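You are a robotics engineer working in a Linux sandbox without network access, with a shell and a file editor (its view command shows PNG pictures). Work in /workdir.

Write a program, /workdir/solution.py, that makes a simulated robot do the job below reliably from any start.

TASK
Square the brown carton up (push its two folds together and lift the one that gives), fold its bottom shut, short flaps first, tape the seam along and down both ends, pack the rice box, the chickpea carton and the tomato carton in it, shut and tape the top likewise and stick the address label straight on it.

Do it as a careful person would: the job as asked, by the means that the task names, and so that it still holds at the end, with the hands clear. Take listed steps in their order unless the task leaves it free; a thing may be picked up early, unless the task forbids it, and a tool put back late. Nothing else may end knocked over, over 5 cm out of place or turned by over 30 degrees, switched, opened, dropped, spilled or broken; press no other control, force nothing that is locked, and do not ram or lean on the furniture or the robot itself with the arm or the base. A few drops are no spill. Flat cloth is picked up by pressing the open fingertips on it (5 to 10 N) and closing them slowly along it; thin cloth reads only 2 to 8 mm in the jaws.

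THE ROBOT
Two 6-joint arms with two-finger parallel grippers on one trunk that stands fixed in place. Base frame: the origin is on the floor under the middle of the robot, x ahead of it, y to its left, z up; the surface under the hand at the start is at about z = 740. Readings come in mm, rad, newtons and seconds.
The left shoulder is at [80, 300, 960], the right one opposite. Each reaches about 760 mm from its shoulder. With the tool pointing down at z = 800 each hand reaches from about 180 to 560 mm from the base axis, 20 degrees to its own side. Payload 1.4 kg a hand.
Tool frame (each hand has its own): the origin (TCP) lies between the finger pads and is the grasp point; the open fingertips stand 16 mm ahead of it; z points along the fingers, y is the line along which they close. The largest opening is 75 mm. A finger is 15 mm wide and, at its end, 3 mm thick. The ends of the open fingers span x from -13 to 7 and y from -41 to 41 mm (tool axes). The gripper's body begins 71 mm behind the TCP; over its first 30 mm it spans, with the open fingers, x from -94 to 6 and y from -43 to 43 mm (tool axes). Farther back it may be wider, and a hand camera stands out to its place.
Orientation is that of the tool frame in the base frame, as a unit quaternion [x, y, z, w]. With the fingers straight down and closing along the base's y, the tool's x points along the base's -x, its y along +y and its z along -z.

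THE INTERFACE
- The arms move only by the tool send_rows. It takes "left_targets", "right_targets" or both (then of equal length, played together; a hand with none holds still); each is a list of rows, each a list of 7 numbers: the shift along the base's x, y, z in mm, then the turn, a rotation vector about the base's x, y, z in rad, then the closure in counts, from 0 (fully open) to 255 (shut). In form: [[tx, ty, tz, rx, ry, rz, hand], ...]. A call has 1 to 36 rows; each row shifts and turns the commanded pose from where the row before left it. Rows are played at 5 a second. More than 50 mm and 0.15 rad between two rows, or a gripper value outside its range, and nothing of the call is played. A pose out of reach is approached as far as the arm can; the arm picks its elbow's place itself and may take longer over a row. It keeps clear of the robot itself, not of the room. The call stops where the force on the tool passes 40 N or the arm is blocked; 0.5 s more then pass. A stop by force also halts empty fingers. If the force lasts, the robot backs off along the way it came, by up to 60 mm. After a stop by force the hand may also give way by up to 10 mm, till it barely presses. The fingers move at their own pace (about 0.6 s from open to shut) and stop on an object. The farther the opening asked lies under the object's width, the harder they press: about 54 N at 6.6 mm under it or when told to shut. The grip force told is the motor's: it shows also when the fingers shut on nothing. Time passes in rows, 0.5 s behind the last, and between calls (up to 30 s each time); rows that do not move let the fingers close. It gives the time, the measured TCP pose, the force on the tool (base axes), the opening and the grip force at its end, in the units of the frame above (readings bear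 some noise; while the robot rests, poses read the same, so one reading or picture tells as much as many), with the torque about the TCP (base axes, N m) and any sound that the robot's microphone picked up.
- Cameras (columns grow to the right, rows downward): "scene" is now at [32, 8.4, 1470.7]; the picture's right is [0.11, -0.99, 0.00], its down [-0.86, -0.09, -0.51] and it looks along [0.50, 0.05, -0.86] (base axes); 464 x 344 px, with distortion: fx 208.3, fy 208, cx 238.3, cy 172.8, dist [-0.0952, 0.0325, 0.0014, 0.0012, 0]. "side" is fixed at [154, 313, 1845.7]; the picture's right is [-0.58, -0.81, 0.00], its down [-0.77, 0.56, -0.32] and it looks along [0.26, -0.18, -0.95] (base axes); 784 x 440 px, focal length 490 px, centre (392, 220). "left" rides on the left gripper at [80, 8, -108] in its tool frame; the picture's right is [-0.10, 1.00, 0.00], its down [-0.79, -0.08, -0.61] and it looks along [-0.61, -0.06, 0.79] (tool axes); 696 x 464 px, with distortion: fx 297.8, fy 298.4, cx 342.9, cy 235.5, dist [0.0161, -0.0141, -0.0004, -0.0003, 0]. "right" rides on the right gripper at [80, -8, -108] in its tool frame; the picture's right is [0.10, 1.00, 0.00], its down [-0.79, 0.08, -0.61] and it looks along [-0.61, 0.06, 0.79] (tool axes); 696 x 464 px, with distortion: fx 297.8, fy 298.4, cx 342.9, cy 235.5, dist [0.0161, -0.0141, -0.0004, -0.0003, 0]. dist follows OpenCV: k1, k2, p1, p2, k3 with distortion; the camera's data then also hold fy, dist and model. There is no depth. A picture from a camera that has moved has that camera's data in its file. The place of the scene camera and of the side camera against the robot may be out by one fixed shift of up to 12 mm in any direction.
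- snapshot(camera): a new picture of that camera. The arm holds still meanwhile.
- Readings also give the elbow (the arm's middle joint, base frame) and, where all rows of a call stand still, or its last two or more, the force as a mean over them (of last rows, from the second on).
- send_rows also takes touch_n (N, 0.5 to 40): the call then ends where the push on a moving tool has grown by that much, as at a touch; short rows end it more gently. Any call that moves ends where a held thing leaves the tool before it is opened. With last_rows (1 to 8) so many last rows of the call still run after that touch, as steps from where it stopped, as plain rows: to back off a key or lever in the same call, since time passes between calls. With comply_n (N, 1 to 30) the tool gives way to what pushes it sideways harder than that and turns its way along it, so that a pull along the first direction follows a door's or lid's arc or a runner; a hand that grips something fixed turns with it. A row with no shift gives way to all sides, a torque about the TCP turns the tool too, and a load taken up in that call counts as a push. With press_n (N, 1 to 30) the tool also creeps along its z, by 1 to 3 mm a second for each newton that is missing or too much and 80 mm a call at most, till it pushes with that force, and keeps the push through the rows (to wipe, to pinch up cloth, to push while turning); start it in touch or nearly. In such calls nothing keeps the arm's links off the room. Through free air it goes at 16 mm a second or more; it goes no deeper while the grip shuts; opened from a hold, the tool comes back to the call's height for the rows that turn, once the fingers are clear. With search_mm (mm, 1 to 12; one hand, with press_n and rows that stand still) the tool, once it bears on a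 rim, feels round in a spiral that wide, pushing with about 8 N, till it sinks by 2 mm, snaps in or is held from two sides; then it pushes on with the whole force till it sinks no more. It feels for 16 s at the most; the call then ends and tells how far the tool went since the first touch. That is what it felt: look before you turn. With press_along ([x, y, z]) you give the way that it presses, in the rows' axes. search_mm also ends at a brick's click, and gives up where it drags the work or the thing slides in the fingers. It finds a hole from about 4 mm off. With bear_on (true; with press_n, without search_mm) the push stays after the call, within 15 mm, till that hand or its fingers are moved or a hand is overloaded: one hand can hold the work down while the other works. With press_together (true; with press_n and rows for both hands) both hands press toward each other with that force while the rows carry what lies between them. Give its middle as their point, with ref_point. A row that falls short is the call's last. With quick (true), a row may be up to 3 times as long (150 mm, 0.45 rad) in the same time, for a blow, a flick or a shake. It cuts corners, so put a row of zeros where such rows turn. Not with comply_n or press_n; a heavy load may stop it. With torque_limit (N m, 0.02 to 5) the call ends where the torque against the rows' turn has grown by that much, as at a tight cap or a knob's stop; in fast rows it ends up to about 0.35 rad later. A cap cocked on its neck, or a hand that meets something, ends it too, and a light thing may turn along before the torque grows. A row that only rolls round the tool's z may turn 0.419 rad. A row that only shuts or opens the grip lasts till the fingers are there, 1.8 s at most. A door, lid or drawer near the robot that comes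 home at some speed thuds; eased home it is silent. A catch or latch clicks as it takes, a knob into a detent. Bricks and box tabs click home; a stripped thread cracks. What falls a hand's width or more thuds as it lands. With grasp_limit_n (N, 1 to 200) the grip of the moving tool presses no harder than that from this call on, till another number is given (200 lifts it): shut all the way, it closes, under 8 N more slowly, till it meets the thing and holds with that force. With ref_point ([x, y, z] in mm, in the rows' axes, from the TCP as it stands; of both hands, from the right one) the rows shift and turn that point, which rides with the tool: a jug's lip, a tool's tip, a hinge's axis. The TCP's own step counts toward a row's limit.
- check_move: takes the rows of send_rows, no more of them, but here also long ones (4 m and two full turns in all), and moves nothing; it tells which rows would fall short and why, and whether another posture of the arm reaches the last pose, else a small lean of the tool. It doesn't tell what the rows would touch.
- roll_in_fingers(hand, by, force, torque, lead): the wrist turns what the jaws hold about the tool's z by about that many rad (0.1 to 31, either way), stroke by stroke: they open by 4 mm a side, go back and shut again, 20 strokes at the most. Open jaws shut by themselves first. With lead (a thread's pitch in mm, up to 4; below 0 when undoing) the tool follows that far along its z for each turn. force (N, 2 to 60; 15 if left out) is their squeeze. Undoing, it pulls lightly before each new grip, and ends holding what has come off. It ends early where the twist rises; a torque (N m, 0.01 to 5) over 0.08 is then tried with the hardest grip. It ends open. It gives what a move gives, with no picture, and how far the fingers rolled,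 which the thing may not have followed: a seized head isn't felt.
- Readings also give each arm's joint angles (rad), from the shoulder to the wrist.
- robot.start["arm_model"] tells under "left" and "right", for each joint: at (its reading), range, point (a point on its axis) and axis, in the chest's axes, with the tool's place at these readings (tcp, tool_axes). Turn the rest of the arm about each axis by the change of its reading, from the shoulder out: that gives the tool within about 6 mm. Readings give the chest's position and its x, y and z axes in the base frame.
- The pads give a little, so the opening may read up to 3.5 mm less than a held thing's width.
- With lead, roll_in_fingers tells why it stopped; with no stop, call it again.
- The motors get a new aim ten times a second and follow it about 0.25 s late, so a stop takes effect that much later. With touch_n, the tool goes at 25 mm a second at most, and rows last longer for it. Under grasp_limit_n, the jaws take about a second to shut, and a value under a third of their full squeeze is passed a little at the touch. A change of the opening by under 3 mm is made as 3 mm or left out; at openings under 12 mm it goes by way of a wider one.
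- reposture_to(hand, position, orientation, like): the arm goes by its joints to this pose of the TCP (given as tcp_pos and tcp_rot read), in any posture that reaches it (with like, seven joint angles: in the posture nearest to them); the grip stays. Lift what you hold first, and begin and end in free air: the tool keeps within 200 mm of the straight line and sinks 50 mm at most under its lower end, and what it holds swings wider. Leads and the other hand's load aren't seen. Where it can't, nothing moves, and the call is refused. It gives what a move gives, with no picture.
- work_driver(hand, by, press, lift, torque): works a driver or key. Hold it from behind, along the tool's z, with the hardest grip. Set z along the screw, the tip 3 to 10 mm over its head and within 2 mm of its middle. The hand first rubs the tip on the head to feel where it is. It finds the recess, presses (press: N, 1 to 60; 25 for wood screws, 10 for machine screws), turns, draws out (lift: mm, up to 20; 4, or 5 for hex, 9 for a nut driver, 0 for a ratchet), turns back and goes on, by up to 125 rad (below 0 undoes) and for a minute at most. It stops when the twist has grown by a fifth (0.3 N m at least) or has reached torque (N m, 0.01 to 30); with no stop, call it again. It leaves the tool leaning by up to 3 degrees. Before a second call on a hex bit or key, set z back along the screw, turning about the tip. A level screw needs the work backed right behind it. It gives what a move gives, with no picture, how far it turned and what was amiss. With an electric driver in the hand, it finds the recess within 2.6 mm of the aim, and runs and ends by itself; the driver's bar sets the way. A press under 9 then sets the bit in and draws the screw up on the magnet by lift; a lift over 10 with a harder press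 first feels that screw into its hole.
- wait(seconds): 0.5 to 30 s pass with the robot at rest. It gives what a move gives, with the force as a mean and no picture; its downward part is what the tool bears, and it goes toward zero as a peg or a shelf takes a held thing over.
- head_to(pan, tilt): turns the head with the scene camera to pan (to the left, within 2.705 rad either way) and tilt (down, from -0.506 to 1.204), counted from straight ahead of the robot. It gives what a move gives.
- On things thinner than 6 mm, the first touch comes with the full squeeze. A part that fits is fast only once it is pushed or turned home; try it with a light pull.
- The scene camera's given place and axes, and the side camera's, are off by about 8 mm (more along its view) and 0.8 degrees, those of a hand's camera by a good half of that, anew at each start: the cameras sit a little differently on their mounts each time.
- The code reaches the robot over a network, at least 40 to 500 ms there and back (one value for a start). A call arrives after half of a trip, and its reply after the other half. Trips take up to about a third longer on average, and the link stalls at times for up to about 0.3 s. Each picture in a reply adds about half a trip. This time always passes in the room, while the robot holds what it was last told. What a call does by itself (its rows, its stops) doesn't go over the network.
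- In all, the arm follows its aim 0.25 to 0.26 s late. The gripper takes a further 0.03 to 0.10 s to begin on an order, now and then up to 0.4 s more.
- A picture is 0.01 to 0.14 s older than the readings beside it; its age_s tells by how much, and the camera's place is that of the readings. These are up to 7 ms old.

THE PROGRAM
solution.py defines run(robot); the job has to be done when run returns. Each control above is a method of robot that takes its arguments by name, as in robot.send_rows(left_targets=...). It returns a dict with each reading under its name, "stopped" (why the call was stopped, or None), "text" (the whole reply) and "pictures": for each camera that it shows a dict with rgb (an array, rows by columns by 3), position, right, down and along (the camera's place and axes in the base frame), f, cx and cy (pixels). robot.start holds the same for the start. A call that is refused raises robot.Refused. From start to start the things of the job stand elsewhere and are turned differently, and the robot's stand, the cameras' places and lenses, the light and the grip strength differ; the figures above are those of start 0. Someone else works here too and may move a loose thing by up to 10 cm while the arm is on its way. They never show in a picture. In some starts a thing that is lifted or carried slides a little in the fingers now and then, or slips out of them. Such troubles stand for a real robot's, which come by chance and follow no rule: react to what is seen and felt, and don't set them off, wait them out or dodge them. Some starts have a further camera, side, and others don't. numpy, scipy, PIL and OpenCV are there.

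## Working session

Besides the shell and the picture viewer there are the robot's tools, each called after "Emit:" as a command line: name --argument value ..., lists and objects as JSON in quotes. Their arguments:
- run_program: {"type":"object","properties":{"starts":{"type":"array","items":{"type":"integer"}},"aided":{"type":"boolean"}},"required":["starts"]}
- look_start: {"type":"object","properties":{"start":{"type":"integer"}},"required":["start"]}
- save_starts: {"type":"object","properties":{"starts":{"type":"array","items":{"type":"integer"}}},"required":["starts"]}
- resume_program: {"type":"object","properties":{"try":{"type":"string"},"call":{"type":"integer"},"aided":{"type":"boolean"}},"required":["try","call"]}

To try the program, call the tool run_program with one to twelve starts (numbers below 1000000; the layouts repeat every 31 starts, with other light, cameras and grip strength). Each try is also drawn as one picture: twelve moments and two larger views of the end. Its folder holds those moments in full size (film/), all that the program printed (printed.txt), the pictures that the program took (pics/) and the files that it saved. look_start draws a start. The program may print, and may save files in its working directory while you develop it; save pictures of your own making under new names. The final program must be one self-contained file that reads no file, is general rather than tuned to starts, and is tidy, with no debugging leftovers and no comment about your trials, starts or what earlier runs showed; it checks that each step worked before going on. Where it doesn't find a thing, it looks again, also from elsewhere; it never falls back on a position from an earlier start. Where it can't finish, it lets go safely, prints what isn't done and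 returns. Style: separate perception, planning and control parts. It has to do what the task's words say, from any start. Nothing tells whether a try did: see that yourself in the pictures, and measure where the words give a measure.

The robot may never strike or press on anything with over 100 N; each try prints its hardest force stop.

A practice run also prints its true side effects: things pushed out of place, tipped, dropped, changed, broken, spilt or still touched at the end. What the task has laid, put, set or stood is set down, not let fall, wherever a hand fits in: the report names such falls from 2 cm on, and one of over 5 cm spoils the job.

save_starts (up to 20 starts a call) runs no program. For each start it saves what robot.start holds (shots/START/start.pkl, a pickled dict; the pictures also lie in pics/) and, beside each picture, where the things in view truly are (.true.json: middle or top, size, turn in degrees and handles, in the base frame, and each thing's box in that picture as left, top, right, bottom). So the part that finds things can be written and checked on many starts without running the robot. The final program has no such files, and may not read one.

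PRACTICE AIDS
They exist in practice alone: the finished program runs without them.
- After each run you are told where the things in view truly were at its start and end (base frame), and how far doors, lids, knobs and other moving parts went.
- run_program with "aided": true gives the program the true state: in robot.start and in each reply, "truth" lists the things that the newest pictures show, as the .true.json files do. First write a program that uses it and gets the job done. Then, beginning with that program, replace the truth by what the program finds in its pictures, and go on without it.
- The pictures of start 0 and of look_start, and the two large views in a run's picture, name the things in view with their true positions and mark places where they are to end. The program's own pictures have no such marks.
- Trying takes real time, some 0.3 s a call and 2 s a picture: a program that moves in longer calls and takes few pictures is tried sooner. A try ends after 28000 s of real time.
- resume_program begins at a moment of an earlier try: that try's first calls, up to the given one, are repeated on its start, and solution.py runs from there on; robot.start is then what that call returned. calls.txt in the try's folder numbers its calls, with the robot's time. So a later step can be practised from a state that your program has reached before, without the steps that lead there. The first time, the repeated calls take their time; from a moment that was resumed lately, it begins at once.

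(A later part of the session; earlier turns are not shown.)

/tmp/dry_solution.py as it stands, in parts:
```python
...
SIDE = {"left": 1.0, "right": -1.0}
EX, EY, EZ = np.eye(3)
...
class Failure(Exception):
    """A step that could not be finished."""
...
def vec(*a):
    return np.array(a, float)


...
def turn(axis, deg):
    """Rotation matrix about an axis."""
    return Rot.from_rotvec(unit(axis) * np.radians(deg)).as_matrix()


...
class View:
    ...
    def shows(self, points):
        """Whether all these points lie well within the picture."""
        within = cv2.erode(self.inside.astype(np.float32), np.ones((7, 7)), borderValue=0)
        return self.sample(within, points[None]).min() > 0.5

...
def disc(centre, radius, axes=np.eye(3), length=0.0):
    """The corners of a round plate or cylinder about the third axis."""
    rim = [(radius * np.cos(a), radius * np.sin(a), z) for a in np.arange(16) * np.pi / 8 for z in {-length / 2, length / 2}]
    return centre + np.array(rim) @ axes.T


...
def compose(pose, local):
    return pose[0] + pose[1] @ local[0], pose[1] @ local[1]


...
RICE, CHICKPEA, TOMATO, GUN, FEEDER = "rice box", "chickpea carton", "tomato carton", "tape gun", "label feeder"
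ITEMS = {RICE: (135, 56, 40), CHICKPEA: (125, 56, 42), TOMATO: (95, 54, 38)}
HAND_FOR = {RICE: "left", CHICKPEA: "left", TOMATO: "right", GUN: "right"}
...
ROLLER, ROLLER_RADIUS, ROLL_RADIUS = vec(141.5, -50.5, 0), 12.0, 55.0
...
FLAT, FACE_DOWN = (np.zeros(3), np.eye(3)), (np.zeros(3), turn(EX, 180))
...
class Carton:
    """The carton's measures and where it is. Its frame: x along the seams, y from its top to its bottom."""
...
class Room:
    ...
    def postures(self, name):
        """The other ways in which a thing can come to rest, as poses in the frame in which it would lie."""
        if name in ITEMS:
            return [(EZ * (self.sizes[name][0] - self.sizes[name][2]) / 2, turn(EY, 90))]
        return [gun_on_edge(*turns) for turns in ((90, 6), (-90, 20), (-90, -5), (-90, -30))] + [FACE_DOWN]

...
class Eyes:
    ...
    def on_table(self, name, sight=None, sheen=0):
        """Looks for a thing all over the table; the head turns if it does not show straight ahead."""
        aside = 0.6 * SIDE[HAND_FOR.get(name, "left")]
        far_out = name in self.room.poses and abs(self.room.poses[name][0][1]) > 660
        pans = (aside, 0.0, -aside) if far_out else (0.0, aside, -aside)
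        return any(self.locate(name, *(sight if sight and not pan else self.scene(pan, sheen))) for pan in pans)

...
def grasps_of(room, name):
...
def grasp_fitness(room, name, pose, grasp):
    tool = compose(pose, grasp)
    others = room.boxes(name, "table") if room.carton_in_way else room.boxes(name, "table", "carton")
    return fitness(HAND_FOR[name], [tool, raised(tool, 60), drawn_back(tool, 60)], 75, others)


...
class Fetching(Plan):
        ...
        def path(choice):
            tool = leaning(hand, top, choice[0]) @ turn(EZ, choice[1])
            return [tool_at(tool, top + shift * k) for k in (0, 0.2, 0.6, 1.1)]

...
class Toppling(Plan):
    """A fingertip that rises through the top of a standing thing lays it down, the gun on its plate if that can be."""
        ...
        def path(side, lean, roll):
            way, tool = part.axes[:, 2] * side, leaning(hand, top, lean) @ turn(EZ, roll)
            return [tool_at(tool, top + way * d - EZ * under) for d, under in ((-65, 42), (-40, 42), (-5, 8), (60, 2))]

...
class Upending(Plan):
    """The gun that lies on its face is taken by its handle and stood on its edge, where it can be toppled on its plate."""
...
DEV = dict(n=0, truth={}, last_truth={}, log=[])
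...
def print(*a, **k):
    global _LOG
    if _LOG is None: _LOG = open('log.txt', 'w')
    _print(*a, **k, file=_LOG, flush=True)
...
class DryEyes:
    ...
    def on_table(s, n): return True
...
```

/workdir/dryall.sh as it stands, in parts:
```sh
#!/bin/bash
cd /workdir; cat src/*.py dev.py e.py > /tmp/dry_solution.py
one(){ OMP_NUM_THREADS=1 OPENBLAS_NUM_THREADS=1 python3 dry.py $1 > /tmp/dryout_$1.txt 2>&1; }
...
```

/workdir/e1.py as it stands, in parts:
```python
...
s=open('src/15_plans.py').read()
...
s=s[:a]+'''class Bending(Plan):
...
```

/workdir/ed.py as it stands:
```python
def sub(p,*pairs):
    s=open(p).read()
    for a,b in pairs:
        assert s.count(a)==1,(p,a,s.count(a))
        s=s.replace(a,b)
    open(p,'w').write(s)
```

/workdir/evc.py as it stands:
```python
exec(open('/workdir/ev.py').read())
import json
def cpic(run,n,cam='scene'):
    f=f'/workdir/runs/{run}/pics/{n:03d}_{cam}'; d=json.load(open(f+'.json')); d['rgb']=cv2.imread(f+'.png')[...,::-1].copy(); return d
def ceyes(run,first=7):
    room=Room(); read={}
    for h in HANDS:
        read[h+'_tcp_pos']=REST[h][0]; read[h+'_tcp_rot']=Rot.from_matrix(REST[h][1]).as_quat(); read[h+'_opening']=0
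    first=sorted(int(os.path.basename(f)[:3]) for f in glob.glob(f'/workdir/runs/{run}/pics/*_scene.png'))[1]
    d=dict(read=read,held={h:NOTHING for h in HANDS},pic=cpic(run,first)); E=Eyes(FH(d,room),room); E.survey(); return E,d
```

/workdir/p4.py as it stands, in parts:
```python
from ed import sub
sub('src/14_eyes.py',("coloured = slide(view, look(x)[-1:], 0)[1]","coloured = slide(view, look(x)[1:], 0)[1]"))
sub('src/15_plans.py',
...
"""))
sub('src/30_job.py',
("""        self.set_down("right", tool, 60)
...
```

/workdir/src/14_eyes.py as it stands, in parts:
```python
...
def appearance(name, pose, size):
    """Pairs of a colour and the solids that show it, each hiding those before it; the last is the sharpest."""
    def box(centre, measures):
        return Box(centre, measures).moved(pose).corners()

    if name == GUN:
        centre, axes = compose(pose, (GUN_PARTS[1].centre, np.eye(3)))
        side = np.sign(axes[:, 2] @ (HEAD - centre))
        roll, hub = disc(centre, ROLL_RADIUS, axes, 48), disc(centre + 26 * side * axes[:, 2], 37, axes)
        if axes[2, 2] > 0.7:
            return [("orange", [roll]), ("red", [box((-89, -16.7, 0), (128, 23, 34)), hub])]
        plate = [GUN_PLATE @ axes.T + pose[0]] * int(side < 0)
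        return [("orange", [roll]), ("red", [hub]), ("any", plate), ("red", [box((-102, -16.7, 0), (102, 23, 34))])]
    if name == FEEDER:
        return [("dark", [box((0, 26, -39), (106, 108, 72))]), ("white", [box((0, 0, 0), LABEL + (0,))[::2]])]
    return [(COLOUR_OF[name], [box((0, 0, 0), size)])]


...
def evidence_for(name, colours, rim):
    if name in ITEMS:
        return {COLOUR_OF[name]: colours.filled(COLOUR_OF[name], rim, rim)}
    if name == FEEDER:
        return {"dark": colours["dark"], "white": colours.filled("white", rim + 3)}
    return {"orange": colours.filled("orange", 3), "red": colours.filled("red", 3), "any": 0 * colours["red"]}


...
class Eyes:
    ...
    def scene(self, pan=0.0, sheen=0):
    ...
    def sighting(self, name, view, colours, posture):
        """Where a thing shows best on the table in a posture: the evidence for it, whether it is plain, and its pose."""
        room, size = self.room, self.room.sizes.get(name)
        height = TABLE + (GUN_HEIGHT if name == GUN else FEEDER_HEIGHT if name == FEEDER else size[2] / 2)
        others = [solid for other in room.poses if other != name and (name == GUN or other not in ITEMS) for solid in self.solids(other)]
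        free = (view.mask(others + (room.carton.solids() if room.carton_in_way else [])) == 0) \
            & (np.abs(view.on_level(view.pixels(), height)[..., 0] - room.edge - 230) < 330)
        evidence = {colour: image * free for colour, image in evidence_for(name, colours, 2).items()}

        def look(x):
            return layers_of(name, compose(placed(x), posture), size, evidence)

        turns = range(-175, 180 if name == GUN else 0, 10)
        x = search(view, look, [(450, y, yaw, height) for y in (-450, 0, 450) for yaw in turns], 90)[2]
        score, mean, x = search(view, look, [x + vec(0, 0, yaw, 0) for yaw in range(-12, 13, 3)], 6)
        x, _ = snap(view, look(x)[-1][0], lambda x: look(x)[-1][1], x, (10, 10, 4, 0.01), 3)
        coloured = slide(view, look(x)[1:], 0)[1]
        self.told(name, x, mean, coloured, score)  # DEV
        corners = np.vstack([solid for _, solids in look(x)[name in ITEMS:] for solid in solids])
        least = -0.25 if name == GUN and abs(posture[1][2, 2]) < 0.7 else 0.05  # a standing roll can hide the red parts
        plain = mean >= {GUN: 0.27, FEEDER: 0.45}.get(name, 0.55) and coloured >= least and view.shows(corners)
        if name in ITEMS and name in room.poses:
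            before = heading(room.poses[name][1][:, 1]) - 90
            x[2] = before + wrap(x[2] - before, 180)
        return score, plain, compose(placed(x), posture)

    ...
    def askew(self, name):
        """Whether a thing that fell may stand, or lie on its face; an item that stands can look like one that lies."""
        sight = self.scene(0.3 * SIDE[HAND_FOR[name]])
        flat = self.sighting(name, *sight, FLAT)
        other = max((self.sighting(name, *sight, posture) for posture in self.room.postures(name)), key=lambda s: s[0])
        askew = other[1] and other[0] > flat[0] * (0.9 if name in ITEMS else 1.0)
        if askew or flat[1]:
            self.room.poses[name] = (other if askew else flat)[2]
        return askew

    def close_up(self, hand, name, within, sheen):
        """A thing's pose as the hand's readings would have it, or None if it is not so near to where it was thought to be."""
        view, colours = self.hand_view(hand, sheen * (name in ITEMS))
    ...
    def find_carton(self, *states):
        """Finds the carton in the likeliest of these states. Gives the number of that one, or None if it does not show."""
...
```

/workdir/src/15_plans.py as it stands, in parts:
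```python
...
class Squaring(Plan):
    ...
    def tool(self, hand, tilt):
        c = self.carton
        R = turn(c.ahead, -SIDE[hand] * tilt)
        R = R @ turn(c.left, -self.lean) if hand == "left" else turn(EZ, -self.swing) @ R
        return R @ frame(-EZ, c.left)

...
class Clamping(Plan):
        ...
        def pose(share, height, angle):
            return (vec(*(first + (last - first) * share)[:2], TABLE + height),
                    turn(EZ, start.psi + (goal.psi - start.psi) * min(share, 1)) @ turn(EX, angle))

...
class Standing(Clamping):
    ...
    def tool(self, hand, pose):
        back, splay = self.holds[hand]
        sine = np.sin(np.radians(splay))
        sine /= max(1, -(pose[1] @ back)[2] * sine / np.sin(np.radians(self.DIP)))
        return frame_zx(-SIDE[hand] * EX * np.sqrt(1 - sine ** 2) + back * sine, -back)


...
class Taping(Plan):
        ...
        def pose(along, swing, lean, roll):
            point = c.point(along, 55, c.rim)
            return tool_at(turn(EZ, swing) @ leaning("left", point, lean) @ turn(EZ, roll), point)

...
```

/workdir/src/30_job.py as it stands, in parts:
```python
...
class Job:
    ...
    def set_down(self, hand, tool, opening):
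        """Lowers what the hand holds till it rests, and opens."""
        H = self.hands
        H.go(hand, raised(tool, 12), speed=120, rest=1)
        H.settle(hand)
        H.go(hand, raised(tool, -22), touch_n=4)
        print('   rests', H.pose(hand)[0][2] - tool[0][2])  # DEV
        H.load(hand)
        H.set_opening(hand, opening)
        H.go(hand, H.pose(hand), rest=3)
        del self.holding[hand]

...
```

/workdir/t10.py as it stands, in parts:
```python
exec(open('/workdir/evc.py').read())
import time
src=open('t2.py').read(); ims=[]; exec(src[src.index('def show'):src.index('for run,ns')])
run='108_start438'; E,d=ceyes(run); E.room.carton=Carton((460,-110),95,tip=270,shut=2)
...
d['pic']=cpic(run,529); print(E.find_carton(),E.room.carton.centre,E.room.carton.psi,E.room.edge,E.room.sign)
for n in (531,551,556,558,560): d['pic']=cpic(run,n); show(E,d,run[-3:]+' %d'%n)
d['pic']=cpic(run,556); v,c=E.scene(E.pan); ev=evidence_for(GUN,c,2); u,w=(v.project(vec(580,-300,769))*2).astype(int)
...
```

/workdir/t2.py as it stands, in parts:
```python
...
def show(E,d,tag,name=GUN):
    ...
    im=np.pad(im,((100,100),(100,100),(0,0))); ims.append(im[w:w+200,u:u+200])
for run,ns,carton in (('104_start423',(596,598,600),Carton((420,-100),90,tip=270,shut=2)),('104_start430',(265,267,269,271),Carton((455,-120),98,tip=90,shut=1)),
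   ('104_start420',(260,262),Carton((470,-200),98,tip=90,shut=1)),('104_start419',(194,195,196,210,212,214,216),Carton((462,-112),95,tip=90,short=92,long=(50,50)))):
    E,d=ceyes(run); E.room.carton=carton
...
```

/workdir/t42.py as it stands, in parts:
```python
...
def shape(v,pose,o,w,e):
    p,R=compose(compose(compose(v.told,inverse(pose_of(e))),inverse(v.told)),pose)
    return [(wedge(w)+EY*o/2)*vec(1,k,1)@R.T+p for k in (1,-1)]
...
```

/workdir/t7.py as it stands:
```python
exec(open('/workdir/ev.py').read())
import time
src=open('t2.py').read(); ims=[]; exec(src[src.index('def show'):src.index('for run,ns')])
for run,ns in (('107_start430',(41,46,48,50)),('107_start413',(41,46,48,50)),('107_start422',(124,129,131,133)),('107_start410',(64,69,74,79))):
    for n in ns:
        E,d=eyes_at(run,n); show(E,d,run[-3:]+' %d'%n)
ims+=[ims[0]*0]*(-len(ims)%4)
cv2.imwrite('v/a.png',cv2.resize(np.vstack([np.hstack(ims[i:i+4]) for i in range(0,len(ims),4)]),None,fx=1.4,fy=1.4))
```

```bash
cd /workdir && python3 - <<'E'
from ed import sub
sub('src/14_eyes.py',("""        return [("orange", [roll]), ("red", [hub]), ("any", plate),""","""        nose = [disc(pose[0] + axes @ ROLLER, ROLLER_RADIUS, axes, 44)] * int(axes[2, 2] > -0.7)
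        return [("orange", [roll] + nose), ("red", [hub]), ("any", plate),"""),
("""for colour, image in evidence_for(name, colours, 2).items()}
""","""for colour, image in evidence_for(name, colours, 2).items()}
        if posture is FACE_DOWN:  # little shows of the roll, and that in the shade
            evidence["orange"] = np.maximum(evidence["orange"], -0.25)
"""),
("""        other = max((self.sighting(name, *sight, posture) for posture in self.room.postures(name)), key=lambda s: s[0])
""","""        up = self.room.poses[name][1][2]
        other = max((self.sighting(name, *sight, posture) for posture in self.room.postures(name)),
                    key=lambda s: s[0] * (1 + 0.12 * up[1] * s[2][1][2, 1]))  # a gun that was on one edge is hardly on the other
"""))
E
sed -i 's/for n in (531,551,556,558,560)/for n in (531,551,556,560)/' t10.py
sed -i "s/(41,46,48,50)/(46,)/g; s/(124,129,131,133)/(129,)/; s/(64,69,74,79)/(69,79)/; s#v/a.png#v/b.png#" t7.py
cat > t12.py <<'E'
exec(open('/workdir/evc.py').read())
import time
src=open('t2.py').read(); ims=[]; exec(src[src.index('def show'):src.index('for run,ns')])
for run,ns,carton in (('104_start423',(596,),Carton((420,-100),90,tip=270,shut=2)),('104_start430',(265,),Carton((455,-120),98,tip=90,shut=1)),('104_start420',(260,),Carton((470,-200),98,tip=90,shut=1))):
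    E,d=ceyes(run); E.room.carton=carton
    for n in (RICE,CHICKPEA,TOMATO): E.room.poses.pop(n)
    d['pic']=cpic(run,ns[0]); E.find_carton()
    for n in ns: d['pic']=cpic(run,n); show(E,d,run[-3:]+' %d'%n)
cv2.imwrite('v/c.png',cv2.resize(np.hstack(ims),None,fx=1.4,fy=1.4))
E
export OMP_NUM_THREADS=1 OPENBLAS_NUM_THREADS=1
(python3 t10.py | grep -v '^ ' ) & (python3 t7.py; ) ; wait; python3 t12.py | grep -v '^ '; python3 -c "
import cv2,numpy as np
a=[cv2.imread('v/%s.png'%k) for k in 'abc']; a[0]=cv2.resize(a[0][:400],(1120,280)); a=[np.pad(i,((0,0),(0,1120-i.shape[1]),(0,0))) for i in a]; cv2.imwrite('v/a.png',np.vstack(a))"
```

```text
0 [ 461.5 -107.4  792.2] 95.60400495915816 268.0 -217.0
438 531 lying 0.0 0 [0.0, 0.0] | other [  0.  38.  18.  11. 269.] 1 [0.49, 0.3] ASKEW 4 [ 514. -534.  769.] 50 6.1
438 551 lying 0.0 0 [0.0, 0.0] | other [353. 329. 316. 232. 113.] 1 [0.68, 0.74] ASKEW 0 [ 569. -460.  784.] -38 7.0
438 556 lying 0.0 0 [0.0, 0.0] | other [  0.   0.   0.   0. 129.] 1 [0.3, 0.32] ASKEW 4 [ 590. -315.  769.] 5 7.2
438 560 lying -inf 0 [-1.0, -1.0] | other [  0. -inf   1. -inf 118.] 1 [0.28, 0.29] ASKEW 4 [ 594. -318.  769.] 5 6.3
430 46 lying 0.0 0 [0.0, -0.14] | other [127. 427. -inf -inf   0.] 1 [0.59, 0.04] ASKEW 1 [ 592. -576.  790.] 147 7.6
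413 46 lying 12.0 0 [0.03, 0.0] | other [254. 436. 114.  71.  29.] 1 [0.61, -0.01] ASKEW 1 [ 538. -585.  790.] 154 7.8
422 129 lying -inf 0 [-1.0, -1.0] | other [  0. 231. -inf   0. -inf] 1 [0.31, -0.01] ASKEW 1 [ 582. -455.  790.] 135 7.3
410 69 lying -inf 0 [-1.0, -1.0] | other [484. 645. 565. 340. 157.] 1 [0.58, 0.71] ASKEW 1 [ 566. -459.  790.] -54 8.1
410 79 lying 986.0 1 [0.72, 0.68] | other [296. 316. 293. 330. 397.] 1 [0.48, 0.15]  [ 428. -474.  769.] -86 7.6
423 596 lying 13.0 0 [0.02, 0.0] | other [102. 261. 254. 141. 450.] 1 [0.48, 0.46] ASKEW 4 [ 570. -523.  769.] 62 8.5
430 265 lying 0.0 0 [0.0, -0.0] | other [704. 272. 238. 298. 166.] 1 [0.62, 0.31] ASKEW 0 [ 673. -577.  784.] 88 8.0
420 260 lying 685.0 1 [0.5, 0.58] | other [179. 187. 188. 152. 396.] 1 [0.47, 0.21]  [466.  50. 769.] -79 7.9
```

View /workdir/v/a.png

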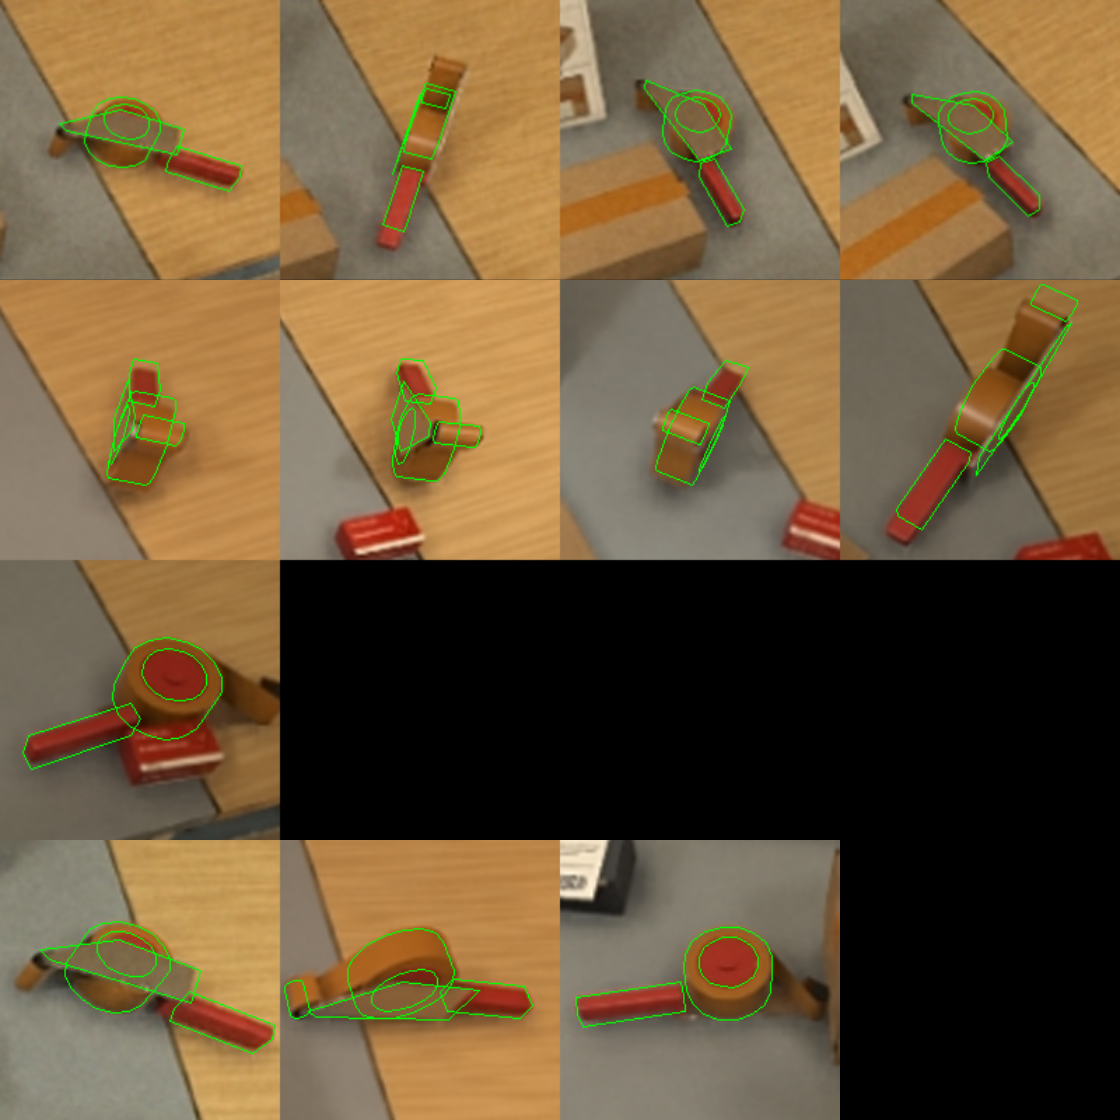

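```bash
cd /workdir && python3 - <<'E'
from ed import sub
sub('src/14_eyes.py',("""        sight = self.scene(0.3 * SIDE[HAND_FOR[name]])
        flat = self.sighting(name, *sight, FLAT)
        up = self.room.poses[name][1][2]
        other = max((self.sighting(name, *sight, posture) for posture in self.room.postures(name)),
                    key=lambda s: s[0] * (1 + 0.12 * up[1] * s[2][1][2, 1]))  # a gun that was on one edge is hardly on the other
        askew = other[1] and other[0] > flat[0] * (0.9 if name in ITEMS else 1.0)
        if askew or flat[1]:
            self.room.poses[name] = (other if askew else flat)[2]
        return askew
""","""        edge_up = self.room.poses[name][1][2, 1]  # a gun that stood on one edge is hardly on the other now
        for pan in (0.3, -0.1, 0.7):
            sight = self.scene(pan * SIDE[HAND_FOR[name]])
            flat = self.sighting(name, *sight, FLAT)
            other = max((self.sighting(name, *sight, posture) for posture in self.room.postures(name)),
                        key=lambda s: s[0] * (1 + 0.15 * edge_up * s[2][1][2, 1]))
            askew = other[1] and other[0] > flat[0] * (0.9 if name in ITEMS else 1.0)
            if askew or flat[1]:
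                self.room.poses[name] = (other if askew else flat)[2]
                return askew
        return False
"""),
("""        least = -0.25 if name == GUN and abs(posture[1][2, 2]) < 0.7 else 0.05  # a standing roll can hide the red parts
        plain = mean >= {GUN: 0.27, FEEDER: 0.45}.get(name, 0.55) and coloured >= least and view.shows(corners)
""","""        hiding = name == GUN and abs(posture[1][2, 2]) < 0.7  # a standing roll can hide the red parts
        least = 0.16 if posture is FACE_DOWN else {GUN: 0.27, FEEDER: 0.45}.get(name, 0.55)
        plain = mean >= least and coloured >= (-0.25 if hiding else 0.05) and view.shows(corners)
"""))
sub('src/30_job.py',("""        print('   rests', H.pose(hand)[0][2] - tool[0][2])  # DEV
""","""        print('   rests', H.pose(hand)[0][2] - tool[0][2])  # DEV
        if H.pose(hand)[0][2] < tool[0][2] - 19:
            raise Failure("there is nothing to set the %s down on" % self.holding[hand][0])
"""))
E
grep -n "touch_n" dry.py | head; grep -h ' rests' runs/*/log.txt | awk '$2<-9{print int($2)}' | sort -n | uniq -c | tr '\n' ';'; ./dryall.sh 6 8; ./clean.sh
```

```text
51:                    if 'touch_n' in k and low<0 and r[2]<0: p=p-EZ*low; s.o['stopped']='touch'; sp[h]=G['spheres_at'](h,[(p,R)],s.o[h+'_opening'])[0]
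      1 -9;6 step ['9'] ['320'] ['[472. -25.  90.]'] moves 0 [] ["Failure('there is nothing to set the rice box down on')"] []
8 step ['9'] ['324'] ['[472. -25.  90.]'] moves 0 [] ["Failure('there is nothing to set the rice box down on')"] []
```

```bash
cd /workdir && sed -i 's/if H.pose(hand)\[0\]\[2\] < tool\[0\]\[2\] - 19:/if H.pose(hand)[0][2] < tool[0][2] - 17:/' src/30_job.py && sed -i 's#cat src/\*.py dev.py e.py > /tmp/dry_solution.py#cat src/*.py dev.py e.py | sed "s/tool\\[0\\]\\[2\\] - 17:/tool[0][2] - 99:/" > /tmp/dry_solution.py#' dryall.sh && cat > t13.py <<'E'
exec(open('/workdir/evc.py').read())
run='108_start438'; E,d=ceyes(run); E.room.carton=Carton((461.5,-107.4),95.6,tip=270,shut=2)
for n in (RICE,CHICKPEA,TOMATO): E.room.poses.pop(n)
E.room.poses[GUN]=compose((vec(560,-450,769),turn(EZ,-38)),Upending.STANDING)
for n in (551,556):
    d['pic']=cpic(run,n); print(n,E.askew(GUN),E.room.poses[GUN][0],E.room.poses[GUN][1][2])
    if n==551: t=Toppling(E.room,GUN); print(t.fit,t.path[-1][0]-t.path[0][0])
d['pic']=cpic(run,558); print(E.on_table(GUN),E.room.poses[GUN][0],[round(float(grasp_fitness(E.room,GUN,E.room.poses[GUN],g)),2) for g in grasps_of(E.room,GUN)],Upending(E.room).fit)
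E
export OMP_NUM_THREADS=1 OPENBLAS_NUM_THREADS=1; python3 t13.py & ./dryall.sh 8; wait; ./clean.sh; cp -r src src_v15; grep -c DEV solution.py
```

```text
   mount scene [ 0.2 -9.5 -0.3 -0.1  0.5  0.2] 0.97
   flat carton [463.4 106.   90.2] 0.8 0.67
551 True [ 547.9 -444.4  789.7] [ 0.3 -0.9  0. ]
0.4992 [-77.8 -97.9  40. ]
556 True [ 589.9 -315.3  769. ] [ 0.  0. -1.]
True [ 588.2 -312.2  769. ] [0.5, 0.5, 0.5, -4.93, -4.99, -4.87] 0.6896764393120611
8 step ['16'] ['324'] ['[472. -25.  90.]'] moves 1 []  []
0
```

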